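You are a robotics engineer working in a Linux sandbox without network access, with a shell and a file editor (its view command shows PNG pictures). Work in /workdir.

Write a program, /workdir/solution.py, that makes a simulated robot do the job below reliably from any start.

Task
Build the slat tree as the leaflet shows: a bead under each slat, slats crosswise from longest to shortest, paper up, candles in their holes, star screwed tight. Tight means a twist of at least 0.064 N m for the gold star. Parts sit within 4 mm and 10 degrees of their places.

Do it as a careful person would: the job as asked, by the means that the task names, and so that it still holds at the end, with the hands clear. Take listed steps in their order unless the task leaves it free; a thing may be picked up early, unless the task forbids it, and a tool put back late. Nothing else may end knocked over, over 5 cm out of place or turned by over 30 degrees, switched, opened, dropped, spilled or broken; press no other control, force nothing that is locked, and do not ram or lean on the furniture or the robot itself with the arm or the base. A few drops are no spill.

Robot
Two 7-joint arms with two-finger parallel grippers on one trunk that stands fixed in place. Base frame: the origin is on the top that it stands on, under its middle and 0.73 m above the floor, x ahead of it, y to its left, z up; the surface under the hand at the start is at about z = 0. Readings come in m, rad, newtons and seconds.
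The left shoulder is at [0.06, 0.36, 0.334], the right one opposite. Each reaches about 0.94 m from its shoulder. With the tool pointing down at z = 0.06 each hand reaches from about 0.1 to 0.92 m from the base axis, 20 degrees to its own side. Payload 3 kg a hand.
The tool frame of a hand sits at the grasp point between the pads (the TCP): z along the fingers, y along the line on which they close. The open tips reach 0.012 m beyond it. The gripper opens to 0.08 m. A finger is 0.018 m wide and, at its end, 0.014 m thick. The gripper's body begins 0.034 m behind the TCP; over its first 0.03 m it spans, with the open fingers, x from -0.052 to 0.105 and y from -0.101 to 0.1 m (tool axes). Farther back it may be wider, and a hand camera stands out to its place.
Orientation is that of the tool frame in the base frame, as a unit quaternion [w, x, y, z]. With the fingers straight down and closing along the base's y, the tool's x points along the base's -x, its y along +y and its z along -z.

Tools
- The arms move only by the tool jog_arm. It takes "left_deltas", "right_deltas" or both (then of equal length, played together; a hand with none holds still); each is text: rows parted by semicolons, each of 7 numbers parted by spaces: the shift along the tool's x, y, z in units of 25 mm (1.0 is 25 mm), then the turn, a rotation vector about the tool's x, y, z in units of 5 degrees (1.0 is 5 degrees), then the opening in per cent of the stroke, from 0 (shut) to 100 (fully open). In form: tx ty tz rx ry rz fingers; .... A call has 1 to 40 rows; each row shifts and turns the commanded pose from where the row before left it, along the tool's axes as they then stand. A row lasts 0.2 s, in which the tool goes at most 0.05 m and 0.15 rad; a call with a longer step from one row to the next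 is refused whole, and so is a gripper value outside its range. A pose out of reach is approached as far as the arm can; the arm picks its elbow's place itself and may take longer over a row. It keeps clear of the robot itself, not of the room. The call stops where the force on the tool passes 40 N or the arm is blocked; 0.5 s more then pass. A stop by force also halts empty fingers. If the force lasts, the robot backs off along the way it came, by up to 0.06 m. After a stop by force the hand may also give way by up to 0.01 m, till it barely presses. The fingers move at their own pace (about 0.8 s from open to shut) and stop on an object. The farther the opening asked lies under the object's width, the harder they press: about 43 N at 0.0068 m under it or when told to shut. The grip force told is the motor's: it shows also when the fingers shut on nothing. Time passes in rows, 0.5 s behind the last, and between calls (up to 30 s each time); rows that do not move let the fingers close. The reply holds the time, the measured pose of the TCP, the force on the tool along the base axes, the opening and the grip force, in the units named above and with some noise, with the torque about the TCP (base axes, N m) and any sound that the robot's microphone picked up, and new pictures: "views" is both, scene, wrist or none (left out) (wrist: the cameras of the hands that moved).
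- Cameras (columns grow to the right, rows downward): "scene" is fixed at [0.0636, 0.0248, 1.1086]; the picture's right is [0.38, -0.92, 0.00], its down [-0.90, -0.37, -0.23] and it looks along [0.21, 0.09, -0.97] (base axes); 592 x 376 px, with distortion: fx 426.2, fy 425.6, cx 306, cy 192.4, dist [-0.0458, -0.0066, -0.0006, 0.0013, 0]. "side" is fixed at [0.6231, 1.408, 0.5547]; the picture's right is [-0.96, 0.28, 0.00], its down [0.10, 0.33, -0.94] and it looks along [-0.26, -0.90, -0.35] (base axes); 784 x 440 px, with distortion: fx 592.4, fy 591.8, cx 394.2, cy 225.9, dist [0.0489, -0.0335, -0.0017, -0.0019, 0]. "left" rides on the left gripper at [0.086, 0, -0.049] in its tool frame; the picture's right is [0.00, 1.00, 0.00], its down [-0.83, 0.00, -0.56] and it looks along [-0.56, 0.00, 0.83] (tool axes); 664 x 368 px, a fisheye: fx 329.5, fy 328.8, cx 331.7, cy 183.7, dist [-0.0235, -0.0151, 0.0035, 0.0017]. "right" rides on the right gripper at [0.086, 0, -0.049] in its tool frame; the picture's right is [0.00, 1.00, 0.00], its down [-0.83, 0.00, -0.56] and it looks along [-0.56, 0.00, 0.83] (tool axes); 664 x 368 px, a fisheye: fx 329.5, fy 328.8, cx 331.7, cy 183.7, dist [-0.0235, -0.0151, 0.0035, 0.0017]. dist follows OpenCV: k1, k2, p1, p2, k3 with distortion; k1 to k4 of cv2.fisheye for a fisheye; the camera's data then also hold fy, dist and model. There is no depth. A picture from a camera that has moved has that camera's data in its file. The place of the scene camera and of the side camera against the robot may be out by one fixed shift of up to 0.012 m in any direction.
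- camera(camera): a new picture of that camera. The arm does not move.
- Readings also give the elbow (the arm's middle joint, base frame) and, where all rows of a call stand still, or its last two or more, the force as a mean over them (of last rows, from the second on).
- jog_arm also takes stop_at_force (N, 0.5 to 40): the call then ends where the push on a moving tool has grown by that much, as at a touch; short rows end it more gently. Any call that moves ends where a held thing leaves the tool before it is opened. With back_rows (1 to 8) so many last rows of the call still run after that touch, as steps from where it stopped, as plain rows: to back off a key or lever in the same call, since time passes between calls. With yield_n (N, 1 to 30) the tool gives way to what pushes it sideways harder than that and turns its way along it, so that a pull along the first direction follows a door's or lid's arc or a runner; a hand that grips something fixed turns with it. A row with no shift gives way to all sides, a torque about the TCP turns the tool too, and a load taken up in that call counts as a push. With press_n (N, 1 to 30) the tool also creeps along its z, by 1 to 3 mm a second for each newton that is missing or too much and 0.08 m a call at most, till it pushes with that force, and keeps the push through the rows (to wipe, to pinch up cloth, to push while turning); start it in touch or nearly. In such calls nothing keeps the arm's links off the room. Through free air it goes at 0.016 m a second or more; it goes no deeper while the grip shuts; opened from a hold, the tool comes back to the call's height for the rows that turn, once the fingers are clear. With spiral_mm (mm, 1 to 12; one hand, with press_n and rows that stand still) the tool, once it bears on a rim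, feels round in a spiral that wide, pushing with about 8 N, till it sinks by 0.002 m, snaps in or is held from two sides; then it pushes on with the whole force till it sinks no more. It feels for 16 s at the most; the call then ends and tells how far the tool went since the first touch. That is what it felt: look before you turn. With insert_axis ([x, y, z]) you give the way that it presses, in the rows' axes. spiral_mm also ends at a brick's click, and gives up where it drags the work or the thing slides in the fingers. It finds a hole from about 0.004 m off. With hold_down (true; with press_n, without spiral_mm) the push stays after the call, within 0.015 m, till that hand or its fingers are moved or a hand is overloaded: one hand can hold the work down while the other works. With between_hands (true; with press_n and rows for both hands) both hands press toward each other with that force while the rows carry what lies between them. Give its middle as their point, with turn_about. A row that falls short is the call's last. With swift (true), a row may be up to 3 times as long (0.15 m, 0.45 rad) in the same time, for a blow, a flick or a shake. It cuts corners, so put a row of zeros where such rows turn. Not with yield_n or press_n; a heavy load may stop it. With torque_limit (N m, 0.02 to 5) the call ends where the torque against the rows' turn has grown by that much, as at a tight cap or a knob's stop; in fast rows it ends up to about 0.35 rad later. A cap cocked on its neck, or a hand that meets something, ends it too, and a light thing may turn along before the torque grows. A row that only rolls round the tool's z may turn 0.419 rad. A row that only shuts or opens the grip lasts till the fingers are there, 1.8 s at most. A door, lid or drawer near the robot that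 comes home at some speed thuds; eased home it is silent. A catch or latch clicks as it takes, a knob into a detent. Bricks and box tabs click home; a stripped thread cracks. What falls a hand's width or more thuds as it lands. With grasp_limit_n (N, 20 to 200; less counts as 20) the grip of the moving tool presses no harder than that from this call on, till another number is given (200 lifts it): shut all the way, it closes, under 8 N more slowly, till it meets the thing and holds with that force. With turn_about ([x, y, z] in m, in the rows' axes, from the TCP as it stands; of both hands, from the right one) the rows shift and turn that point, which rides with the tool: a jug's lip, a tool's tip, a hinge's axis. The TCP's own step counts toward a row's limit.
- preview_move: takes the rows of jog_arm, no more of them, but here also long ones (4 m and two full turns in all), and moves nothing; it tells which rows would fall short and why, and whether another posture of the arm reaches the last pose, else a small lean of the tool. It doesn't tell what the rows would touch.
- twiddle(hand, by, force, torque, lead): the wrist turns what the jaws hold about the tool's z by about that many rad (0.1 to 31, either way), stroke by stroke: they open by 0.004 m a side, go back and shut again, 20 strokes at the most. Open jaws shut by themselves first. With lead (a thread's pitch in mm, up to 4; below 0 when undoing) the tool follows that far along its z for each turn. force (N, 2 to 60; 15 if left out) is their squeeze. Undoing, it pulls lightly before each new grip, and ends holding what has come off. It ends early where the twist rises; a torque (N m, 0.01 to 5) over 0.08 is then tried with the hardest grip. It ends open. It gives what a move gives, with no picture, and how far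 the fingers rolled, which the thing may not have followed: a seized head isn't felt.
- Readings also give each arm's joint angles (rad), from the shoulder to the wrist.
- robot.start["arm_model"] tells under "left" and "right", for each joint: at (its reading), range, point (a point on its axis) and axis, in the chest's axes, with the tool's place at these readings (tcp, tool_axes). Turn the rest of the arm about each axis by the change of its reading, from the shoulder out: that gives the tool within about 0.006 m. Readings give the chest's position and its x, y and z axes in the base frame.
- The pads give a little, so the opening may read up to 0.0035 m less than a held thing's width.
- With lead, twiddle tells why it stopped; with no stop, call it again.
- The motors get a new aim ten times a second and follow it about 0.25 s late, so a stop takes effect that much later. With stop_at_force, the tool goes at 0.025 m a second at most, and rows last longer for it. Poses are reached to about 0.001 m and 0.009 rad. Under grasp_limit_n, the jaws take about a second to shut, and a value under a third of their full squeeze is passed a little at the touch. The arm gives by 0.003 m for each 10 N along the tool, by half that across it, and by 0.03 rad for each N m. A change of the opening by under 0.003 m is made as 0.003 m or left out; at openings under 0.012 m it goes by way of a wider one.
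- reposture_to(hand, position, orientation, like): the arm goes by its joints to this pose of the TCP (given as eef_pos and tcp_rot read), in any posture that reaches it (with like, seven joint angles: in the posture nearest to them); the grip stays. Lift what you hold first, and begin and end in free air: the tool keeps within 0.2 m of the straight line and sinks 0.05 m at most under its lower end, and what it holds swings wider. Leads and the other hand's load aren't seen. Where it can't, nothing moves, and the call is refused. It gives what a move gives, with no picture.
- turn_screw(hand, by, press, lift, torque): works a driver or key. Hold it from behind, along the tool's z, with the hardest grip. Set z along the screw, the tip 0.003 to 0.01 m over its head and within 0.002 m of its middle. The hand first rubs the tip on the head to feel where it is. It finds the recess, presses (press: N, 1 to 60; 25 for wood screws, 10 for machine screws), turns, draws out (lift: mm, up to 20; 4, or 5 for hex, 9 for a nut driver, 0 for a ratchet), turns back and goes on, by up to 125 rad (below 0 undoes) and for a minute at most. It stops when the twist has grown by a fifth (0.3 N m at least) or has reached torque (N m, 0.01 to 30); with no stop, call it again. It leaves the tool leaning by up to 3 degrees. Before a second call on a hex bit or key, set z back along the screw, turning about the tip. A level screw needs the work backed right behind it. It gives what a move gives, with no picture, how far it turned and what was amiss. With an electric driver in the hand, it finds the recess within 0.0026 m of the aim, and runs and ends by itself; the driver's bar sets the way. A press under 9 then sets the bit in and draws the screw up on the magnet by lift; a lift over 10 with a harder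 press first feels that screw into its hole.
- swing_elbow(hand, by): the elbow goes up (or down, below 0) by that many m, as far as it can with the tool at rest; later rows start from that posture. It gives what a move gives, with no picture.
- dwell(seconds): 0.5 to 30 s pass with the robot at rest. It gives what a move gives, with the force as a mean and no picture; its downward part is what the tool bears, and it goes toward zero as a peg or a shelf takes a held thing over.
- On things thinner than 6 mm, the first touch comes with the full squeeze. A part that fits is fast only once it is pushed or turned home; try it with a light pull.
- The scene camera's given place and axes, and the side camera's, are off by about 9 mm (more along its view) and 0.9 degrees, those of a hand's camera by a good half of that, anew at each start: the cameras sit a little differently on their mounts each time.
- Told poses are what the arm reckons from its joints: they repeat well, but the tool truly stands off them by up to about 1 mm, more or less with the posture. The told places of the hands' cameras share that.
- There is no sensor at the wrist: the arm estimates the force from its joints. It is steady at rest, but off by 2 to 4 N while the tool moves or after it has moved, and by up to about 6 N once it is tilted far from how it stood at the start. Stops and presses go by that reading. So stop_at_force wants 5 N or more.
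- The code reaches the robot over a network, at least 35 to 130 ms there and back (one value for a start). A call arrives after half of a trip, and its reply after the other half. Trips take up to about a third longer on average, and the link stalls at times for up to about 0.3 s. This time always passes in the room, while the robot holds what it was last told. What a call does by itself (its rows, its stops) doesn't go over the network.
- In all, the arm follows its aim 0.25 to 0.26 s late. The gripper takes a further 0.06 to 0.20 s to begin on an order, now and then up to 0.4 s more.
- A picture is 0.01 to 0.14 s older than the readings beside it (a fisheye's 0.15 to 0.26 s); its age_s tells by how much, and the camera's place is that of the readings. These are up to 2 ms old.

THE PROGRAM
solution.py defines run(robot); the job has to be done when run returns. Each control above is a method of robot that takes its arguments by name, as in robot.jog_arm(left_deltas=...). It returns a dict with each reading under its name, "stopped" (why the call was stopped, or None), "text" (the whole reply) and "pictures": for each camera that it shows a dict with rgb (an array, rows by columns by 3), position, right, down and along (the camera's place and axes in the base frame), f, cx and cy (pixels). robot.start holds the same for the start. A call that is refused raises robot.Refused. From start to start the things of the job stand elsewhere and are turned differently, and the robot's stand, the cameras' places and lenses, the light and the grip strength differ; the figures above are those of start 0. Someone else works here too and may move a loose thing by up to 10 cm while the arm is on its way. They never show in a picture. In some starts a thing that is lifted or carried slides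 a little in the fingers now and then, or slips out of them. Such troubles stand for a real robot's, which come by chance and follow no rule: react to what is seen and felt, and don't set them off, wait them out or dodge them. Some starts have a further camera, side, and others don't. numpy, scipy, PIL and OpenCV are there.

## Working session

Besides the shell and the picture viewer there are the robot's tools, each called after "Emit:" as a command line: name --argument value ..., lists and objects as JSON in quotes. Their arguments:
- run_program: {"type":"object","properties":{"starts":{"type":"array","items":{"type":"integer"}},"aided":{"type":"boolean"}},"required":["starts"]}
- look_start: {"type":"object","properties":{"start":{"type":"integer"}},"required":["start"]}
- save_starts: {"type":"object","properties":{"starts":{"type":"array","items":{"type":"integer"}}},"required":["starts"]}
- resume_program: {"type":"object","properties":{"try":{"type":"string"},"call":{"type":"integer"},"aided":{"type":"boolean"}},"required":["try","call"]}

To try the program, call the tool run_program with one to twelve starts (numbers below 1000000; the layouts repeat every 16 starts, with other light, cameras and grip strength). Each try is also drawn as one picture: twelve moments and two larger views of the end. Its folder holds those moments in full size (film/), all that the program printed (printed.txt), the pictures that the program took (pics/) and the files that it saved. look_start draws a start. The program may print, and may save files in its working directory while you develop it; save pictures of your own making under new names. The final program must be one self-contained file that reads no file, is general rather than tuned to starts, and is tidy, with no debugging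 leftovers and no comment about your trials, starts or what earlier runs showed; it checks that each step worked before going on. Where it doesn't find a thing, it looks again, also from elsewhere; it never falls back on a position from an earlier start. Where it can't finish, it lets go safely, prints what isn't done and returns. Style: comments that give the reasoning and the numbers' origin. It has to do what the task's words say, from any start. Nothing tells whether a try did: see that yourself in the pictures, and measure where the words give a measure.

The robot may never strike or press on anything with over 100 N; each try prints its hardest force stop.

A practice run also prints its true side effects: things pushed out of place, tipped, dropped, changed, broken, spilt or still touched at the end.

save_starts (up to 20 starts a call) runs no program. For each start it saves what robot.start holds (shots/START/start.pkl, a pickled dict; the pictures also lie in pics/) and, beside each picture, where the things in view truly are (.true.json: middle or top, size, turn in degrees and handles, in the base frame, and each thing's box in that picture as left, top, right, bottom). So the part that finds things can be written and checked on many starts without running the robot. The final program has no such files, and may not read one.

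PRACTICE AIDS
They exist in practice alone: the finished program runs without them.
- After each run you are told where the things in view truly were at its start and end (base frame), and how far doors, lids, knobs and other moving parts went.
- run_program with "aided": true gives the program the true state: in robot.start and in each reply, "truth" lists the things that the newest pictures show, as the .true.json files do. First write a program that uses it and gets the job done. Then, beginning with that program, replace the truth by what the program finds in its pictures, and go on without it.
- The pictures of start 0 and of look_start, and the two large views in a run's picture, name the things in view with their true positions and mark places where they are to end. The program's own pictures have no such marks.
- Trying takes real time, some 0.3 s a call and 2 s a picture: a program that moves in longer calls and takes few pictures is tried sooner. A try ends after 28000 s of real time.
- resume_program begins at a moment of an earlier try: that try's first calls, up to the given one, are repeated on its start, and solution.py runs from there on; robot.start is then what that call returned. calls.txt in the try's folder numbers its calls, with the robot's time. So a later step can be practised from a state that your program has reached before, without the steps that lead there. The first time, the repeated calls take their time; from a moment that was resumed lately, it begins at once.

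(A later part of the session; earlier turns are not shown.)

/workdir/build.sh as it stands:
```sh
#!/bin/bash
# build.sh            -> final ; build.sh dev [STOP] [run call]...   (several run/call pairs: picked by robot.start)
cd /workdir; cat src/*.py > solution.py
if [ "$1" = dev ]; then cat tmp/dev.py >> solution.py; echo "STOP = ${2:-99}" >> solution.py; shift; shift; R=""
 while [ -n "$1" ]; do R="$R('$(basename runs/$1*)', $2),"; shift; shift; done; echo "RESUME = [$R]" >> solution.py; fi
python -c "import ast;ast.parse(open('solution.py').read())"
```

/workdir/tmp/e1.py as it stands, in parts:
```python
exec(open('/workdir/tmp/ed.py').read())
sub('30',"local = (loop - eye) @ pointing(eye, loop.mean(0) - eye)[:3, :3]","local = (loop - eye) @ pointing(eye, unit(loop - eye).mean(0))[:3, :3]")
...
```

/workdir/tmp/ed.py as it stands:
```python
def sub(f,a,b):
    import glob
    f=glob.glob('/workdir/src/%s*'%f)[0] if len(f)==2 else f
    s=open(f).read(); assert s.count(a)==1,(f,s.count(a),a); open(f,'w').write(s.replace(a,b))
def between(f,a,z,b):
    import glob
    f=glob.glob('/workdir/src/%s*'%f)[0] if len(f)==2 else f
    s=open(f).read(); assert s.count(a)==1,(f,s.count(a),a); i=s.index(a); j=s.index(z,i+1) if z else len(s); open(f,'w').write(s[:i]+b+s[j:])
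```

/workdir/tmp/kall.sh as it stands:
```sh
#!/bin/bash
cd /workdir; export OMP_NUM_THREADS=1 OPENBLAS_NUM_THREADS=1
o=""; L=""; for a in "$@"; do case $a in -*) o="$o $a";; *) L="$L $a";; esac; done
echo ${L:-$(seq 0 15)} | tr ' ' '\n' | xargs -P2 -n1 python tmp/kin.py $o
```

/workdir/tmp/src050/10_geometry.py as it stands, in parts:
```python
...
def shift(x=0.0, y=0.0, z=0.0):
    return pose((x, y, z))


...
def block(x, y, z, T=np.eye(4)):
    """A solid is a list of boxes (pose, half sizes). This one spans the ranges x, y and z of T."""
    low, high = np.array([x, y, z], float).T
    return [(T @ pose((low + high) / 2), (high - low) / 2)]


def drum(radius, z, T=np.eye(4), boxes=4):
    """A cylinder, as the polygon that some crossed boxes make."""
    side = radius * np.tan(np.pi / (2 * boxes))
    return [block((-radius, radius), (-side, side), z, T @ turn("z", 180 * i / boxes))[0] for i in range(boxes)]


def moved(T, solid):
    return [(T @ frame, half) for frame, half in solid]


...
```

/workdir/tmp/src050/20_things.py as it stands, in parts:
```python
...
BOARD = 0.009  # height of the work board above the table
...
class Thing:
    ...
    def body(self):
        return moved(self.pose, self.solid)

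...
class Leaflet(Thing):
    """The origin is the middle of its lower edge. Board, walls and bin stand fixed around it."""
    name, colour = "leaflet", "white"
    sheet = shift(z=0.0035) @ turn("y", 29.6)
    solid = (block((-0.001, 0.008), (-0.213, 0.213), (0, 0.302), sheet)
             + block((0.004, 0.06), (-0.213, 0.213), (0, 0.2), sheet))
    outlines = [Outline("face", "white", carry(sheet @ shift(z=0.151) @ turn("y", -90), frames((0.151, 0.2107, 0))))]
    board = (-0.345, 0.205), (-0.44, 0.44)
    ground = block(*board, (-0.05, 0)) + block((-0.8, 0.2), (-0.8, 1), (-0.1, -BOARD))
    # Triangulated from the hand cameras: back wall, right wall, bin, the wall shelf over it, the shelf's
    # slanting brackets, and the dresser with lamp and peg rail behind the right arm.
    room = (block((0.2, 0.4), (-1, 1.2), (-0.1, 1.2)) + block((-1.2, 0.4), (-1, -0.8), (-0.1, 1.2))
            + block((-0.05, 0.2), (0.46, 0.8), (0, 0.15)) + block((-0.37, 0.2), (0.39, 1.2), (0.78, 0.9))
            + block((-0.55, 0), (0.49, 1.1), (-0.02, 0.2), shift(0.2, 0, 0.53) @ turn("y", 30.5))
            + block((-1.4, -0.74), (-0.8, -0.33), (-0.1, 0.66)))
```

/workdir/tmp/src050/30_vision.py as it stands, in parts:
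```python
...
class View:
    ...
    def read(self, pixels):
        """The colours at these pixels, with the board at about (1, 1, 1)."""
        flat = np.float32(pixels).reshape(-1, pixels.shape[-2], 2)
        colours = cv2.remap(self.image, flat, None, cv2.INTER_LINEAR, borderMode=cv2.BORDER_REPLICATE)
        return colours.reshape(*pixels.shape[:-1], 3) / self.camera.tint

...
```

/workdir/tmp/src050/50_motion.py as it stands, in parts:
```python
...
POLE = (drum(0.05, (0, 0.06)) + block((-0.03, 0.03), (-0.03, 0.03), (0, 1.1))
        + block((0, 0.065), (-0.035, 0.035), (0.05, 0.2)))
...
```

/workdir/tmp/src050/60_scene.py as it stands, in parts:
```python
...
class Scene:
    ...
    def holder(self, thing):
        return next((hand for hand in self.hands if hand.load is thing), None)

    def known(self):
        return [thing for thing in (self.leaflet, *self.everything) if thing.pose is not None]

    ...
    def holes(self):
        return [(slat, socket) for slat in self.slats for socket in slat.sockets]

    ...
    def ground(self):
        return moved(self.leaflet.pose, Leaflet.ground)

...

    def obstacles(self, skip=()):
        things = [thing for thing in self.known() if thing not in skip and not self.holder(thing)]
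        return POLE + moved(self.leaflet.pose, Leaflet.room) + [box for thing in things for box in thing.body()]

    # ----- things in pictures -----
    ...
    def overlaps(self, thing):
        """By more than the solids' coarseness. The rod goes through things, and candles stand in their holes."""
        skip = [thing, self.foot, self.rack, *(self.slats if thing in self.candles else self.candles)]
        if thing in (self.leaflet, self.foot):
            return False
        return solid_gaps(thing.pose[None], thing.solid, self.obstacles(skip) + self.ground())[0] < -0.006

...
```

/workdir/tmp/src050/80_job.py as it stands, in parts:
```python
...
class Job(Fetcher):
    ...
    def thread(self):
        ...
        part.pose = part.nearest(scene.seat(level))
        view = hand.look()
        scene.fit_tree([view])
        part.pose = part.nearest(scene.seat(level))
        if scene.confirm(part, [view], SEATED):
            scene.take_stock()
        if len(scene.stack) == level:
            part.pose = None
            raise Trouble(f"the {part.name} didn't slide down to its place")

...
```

View /workdir/tmp/a.png

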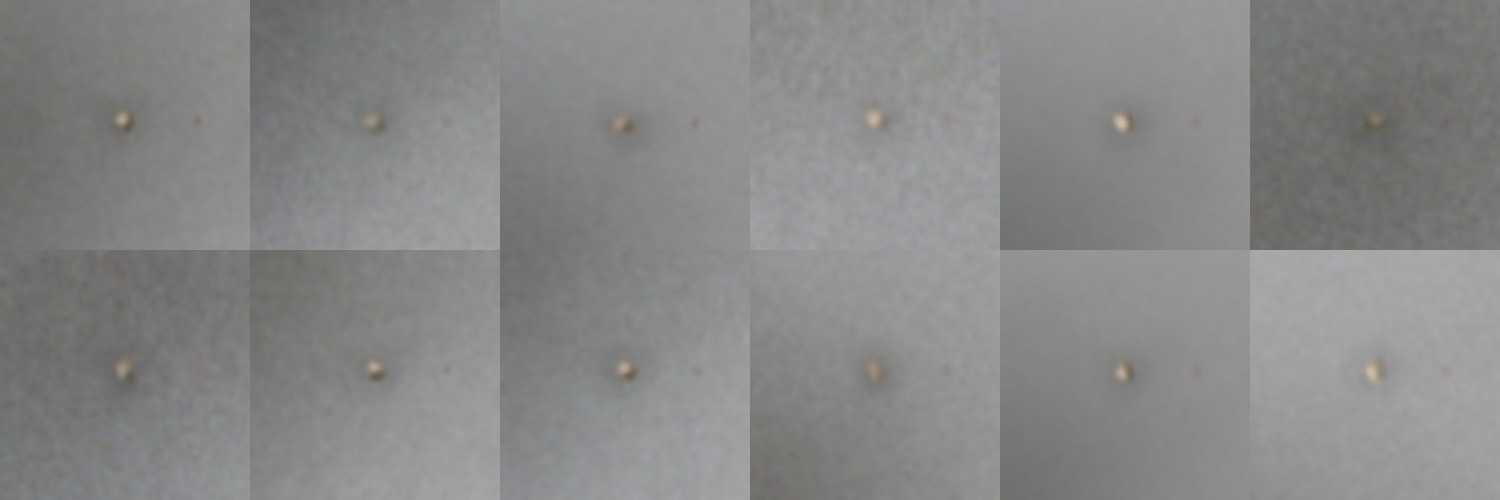

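```bash
cd /workdir && grep -n "^def drum" -A8 src/10_geometry.py; grep -n "^def moved" -A3 src/10_geometry.py; python - <<'EOF'
exec(open('tmp/ed.py').read())
sub('20','''    ground = block(*board, (-0.05, 0)) + block((-0.8, 0.2), (-0.8, 1), (-0.1, -BOARD))
''','''    ground = block(*board, (-0.05, 0)) + block((-0.8, 0.2), (-0.8, 1), (-0.1, -BOARD))
    peg = moved(shift(-0.2455, -0.366), drum(0.003, (0, 0.01), boxes=2))  # part of the board
''')
sub('60','''    def obstacles(self, skip=()):
        things = [thing for thing in self.known() if thing not in skip and not self.holder(thing)]
        return POLE + moved(self.leaflet.pose, Leaflet.room) + [box for thing in things for box in thing.body()]
''','''    def bodies(self, skip):
        things = [thing for thing in self.known() if thing not in skip and not self.holder(thing)]
        return POLE + moved(self.leaflet.pose, Leaflet.room) + [box for thing in things for box in thing.body()]

    def obstacles(self, skip=()):
        return self.bodies(skip) + moved(self.leaflet.pose, Leaflet.peg)
''')
sub('60','"""By more than the solids\' coarseness. The rod goes through things, and candles stand in their holes."""','"""By more than the solids\' coarseness. Rod and peg go through things, and candles stand in their holes."""')
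sub('60','thing.solid, self.obstacles(skip) + self.ground())[0] < -0.006','thing.solid, self.bodies(skip) + self.ground())[0] < -0.006')
sub('80','''f"the {part.name} didn't slide down to its place"''','''f"the {part.name} isn't to be seen in its place"''')
EOF
awk 'length>120' src/*.py; tmp/kall.sh 8 12 | cut -c1-400; ./build.sh dev 99; rm -rf tmp/src051; cp -r src tmp/src051
```

```text
77:def drum(radius, z, T=np.eye(4), boxes=4):
78-    """A cylinder, as the polygon that some crossed boxes make."""
79-    side = radius * np.tan(np.pi / (2 * boxes))
80-    return [block((-radius, radius), (-side, side), z, T @ turn("z", 180 * i / boxes))[0] for i in range(boxes)]
81-
82-
83-def moved(T, solid):
84-    return [(T @ frame, half) for frame, half in solid]
85-
83:def moved(T, solid):
84-    return [(T @ frame, half) for frame, half in solid]
85-
86-
12 t=798 cpu=49 take 140 mm slat l lean 40 cost 4.8|== hand_over star
8 t=893 cpu=142 == laid bead [-249.85 -270.14 7.51]|== swivel -60 at 12/2 [0. 0. 0.]|HIT jog right [ 24.9 30.39 3. -10. ] [0.31 0.28 0.21]|== swivel -90 at 12/4 [0. 0. 0.]|HIT jog right [ 24.9 30.41 3. -10. ] [0.31 0.28 0.21]|== swivel -30 at 12/6 [ 0. -0. -0.]|HIT jog right [ 24.9 49.76 3. -10. ] [0.31 0.28 0.21]|== hand_over star|SHORT left 2mm grip_top [0.31 0.28 0.25]|SHORT left 3mm spin [0.31
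```

```bash
cd /workdir && python - <<'EOF'
exec(open('tmp/ed.py').read())
sub('20','moved(shift(-0.2455, -0.366), drum(0.003, (0, 0.01), boxes=2))','drum(0.003, (0, 0.01), shift(-0.2455, -0.366), boxes=2)')
EOF
./build.sh dev 99; rm -rf tmp/src051; cp -r src tmp/src051; awk '/STEP 12 6/{p=1} p' runs/050_start488/log.txt | grep -v "fit \|camera" | cut -c1-130 | sed -n 60,150p
```

```text
   #612 repo r t=1240 [ 499.2 -321.9  559.9] F [ 0.   0.1 -1.4] Tz -0.09 gap 35.3  
   #613 repo r t=1242 [ 400.  -329.8  539.9] F [-0.1  0.8 -1. ] Tz 0.00 gap 35.3  
   #614 jog_ l t=1243 [308.3 278.4 263.9] F [ 0.3 -1.3  1.9] Tz 0.01 gap 9.0  
       off [ 0.9  0.5 -0.1] 0.3 roll -66
   #615 jog_ l t=1245 [307.2 278.3 258.8] F [0.5 1.2 1.3] Tz -0.07 gap 9.0 stop_=5 STOP stopped in row 8 (left hand): the force on
       off [-0.2  0.4  2.8] 0.3 roll -66
   #616 jog_ l t=1253 [308.1 277.9 258.4] F [3.5 2.6 4.4] Tz -0.09 gap 9.0 press=5  
       off [ 1.1 -1.3 -0.4] 0.5 roll 80
     tree 1 0.85/0.14 [309.1 277.6   9.5] h175.3 tilt 0.09 held-rod(tool) [-0.3  0.2 -0. ] grip [-0.6  0.3 42.8] star [  0.2   0.3
   #619 jog_ l t=1255 [307.4 277.5 267.3] F [ 1.   0.7 -4.5] Tz -0.01 gap 9.0 stop_=25  
       off [-0.6 -0.4 -4.1] 0.0 roll 80
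   #622 jog_ l t=1258 [308.6 278.3 258. ] F [1.6 0.7 1.4] Tz -0.05 gap 9.0  
       off [0.6 0.4 1.6] 0.2 roll 80
   #623 jog_ l t=1259 [308.1 278.  258.3] F [1.  0.7 0.7] Tz -0.01 gap 74.5  
   #624 jog_ l t=1260 [307.9 278.2 263.8] F [ 1.4  0.7 -0.6] Tz 0.03 gap 74.5 stop_=20  
       off [-0.2  0.2  0.5] 0.0 roll 80
   #627 jog_ l t=1265 [308.  277.  263.3] F [1.8 0.  0.6] Tz -0.04 gap 74.5  
       off [ 0.  -0.1 -0.4] 0.3 roll -45
     tree 2 0.80/0.25 [309.2 277.8   8.9] h174.5 tilt 0.10  star [ -0.1   0.2 205.4] h19
   #630 jog_ l t=1268 [309.2 277.4 259.3] F [ 0.9 -0.5  2.1] Tz -0.07 gap 74.5  
       off [-0.2 -0.4  0.8] 0.4 roll -70
   #631 jog_ l t=1270 [309.  277.8 258.9] F [0.8 1.2 1.7] Tz -0.06 gap 9.0  
   #632 jog_ l t=1276 [309.7 277.9 258.4] F [1.9 2.3 4.4] Tz -0.10 gap 9.0 press=6  
       off [-0.   0.1 -0.5] 0.2 roll 81
   #633 jog_ l t=1278 [309.8 278.1 258.3] F [ 0.9 -0.2  0.2] Tz -0.09 gap 73.8  
   #634 jog_ l t=1278 [309.4 277.  261.2] F [ 1.1 -0.2 -0.7] Tz -0.14 gap 73.8 stop_=20  
       off [-0.4 -1.1 -2.1] 0.0 roll 81
   #637 jog_ l t=1284 [309.1 279.9 260.6] F [ 1.2 -0.1  0.1] Tz -0.09 gap 73.8  
       off [ 0.2  0.5 -0.4] 0.3 roll -45
     tree 2 0.81/0.25 [309.9 277.8   8.8] h174.1 tilt 0.13  star [ -0.2   0.  204.5] h-161
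   #640 jog_ l t=1287 [310.1 278.2 258.1] F [1.5 1.2 1.6] Tz -0.02 gap 73.8  
       off [-0.1  0.2  0.6] 0.3 roll -70
   #641 jog_ l t=1288 [310.1 278.4 258.1] F [1.1 2.6 1.6] Tz -0.04 gap 9.0  
   #642 jog_ l t=1294 [310.5 277.2 258.1] F [-1.9  1.2  6.6] Tz -0.21 gap 9.0 press=6  
       off [ 0.2 -0.4  0. ] 0.3 roll 81
   #643 jog_ l t=1297 [310.  276.8 257.8] F [ 1.2 -0.2  0.6] Tz -0.15 gap 74.2  
   #644 jog_ l t=1298 [311.  277.1 261. ] F [ 1.1 -0.6  0.5] Tz -0.16 gap 74.2 stop_=20  
       off [ 1.   0.3 -1.8] 0.0 roll 81
   #647 jog_ l t=1303 [309.6 279.4 261. ] F [ 1.2 -0.4  0.7] Tz -0.11 gap 74.2  
       off [ 0.6 -0.6  0.2] 0.3 roll -45
     tree 2 0.81/0.26 [309.9 277.6   9. ] h173.8 tilt 0.08  star [ -0.1  -0.  204.3] h19
   #650 jog_ l t=1306 [309.9 278.5 258. ] F [ 1.4 -0.1 -0.2] Tz 0.05 gap 74.2  
       off [-0.1  0.4  0.5] 0.2 roll -70
   #651 jog_ l t=1308 [309.8 278.5 257.9] F [ 1.4 -0.1 -0.2] Tz 0.04 gap 9.0  
   #652 jog_ l t=1314 [310.8 277.7 257.6] F [-0.9  1.6  5. ] Tz -0.14 gap 9.0 press=6  
       off [ 0.6  0.1 -0.3] 0.3 roll 81
   #653 jog_ l t=1316 [310.5 278.  257.6] F [1.1 0.3 0.2] Tz -0.14 gap 74.2  
   #654 jog_ l t=1316 [311.  277.  260.6] F [0.6 0.6 0. ] Tz -0.12 gap 74.2 stop_=20  
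       off [ 0.5 -1.  -2. ] 0.0 roll 81
   #657 jog_ l t=1322 [308.9 279.7 260.8] F [ 0.1  0.8 -0.1] Tz -0.04 gap 74.2  
       off [-0.1  0.1  0.4] 0.3 roll -45
     tree 2 0.82/0.25 [310.1 277.8   8.9] h173.7 tilt 0.08  star [ -0.    0.  203.8] h-161
   #660 jog_ l t=1325 [310.5 278.2 256.9] F [0.4 0.8 1.6] Tz -0.14 gap 74.2  
       off [ 0.4  0.  -0. ] 0.2 roll -70
   #661 jog_ l t=1326 [310.4 278.4 256.8] F [0.  1.8 1.6] Tz -0.14 gap 9.0  
   #662 jog_ l t=1332 [309.9 278.  256.4] F [-0.6  2.1  6.3] Tz -0.18 gap 9.0 press=6  
       off [ 0.   0.1 -0.4] 0.2 roll 81
   #663 jog_ l t=1334 [309.7 278.  256.2] F [ 1.4  0.7 -0.2] Tz -0.17 gap 74.5  
   #664 jog_ l t=1335 [309.7 278.2 259.6] F [ 0.5  0.9 -1. ] Tz -0.17 gap 74.5 stop_=20  
       off [ 0.   0.2 -1.6] 0.0 roll 81
   #667 jog_ l t=1340 [310.1 277.7 259.9] F [0.7 0.3 0.3] Tz -0.04 gap 74.5  
       off [ 0.1 -0.6  0.2] 0.2 roll -46
     tree 2 0.80/0.25 [310.4 277.7   8.8] h173.6 tilt 0.08  star [ -0.    0.1 203.2] h18
   #670 jog_ l t=1343 [310.7 278.3 256.1] F [ 0.4 -0.2  0.6] Tz -0.05 gap 74.5  
       off [ 0.3  0.4 -0.2] 0.3 roll -69
   #671 jog_ l t=1345 [310.5 278.5 256.8] F [0.5 0.6 2.2] Tz -0.04 gap 9.0  
   #672 jog_ l t=1351 [310.7 277.7 256.6] F [-1.2  1.4  3.5] Tz -0.09 gap 9.0 press=6  
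       off [ 0.4  0.4 -0.2] 0.3 roll 80
   #673 jog_ l t=1353 [310.4 278.  256.4] F [0.9 0.1 0.1] Tz -0.18 gap 74.2  
   #674 jog_ l t=1353 [310.8 277.  260.5] F [ 0.2  0.3 -0.5] Tz -0.13 gap 74.2 stop_=20  
       off [ 0.4 -1.  -0.9] 0.0 roll 80
   #677 jog_ l t=1359 [310.8 279.3 260.7] F [ 0.9 -0.7 -0.4] Tz 0.00 gap 74.2  
       off [ 0.7 -0.1  0.3] 0.4 roll -45
     tree 2 0.80/0.25 [310.7 277.8   9. ] h173.5 tilt 0.08  star [ -0.1   0.1 202.8] h-161
   #680 jog_ l t=1362 [311.1 278.7 255.1] F [ 0.6 -0.1 -0.3] Tz -0.12 gap 74.2  
       off [ 0.3  0.7 -0.9] 0.4 roll -70
   #681 jog_ l t=1364 [311.  278.8 255.1] F [ 0.3  0.7 -0.3] Tz -0.11 gap 9.0  
   #682 jog_ l t=1367 [311.3 278.4 255. ] F [-2.4  2.  10.6] Tz -0.19 gap 9.0 press=10  
       off [-0.1 -0.2 -0.1] 0.3 roll -45
     placed 0.82/0.22 0.82/0.22 0.23/0.24 0.19/0.25 0.15/0.26 [310.3 278.1   9. ] h173.3 true []
   #685 jog_ l t=1372 [311.3 278.2 254.9] F [-3.5 -2.2 11.4] Tz -0.03 gap 9.0 press=10  
       off [ 0.1  0.1 -0.1] 0.4 roll -20
     placed 0.84/0.26 0.84/0.26 0.22/0.25 0.15/0.23 0.15/0.22 [310.5 278.3   9. ] h173.5 true []
   #688 jog_ l t=1377 [311.4 278.2 254.9] F [-2.8 -2.6 10.1] Tz -0.09 gap 9.0 press=10  
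       off [0.3 0.2 0. ] 0.4 roll 5
     placed 0.88/0.20 0.87/0.20 0.19/0.23 0.15/0.25 0.15/0.26 [311.  278.1   9. ] h173.5 true []
   #691 jog_ l t=1382 [311.2 277.8 254.8] F [-1.6 -2.1  9.9] Tz -0.05 gap 9.0 press=10  
       off [-0.  -0.4 -0.1] 0.3 roll 30
     placed 0.90/0.19 0.90/0.19 0.26/0.21 0.20/0.20 0.17/0.20 [311.1 278.    9.1] h173.3 true []
   #694 jog_ l t=1387 [311.4 278.2 254.8] F [-2.  -1.3  9.4] Tz -0.09 gap 9.0 press=10  
       off [0.4 0.2 0. ] 0.3 roll 56
```

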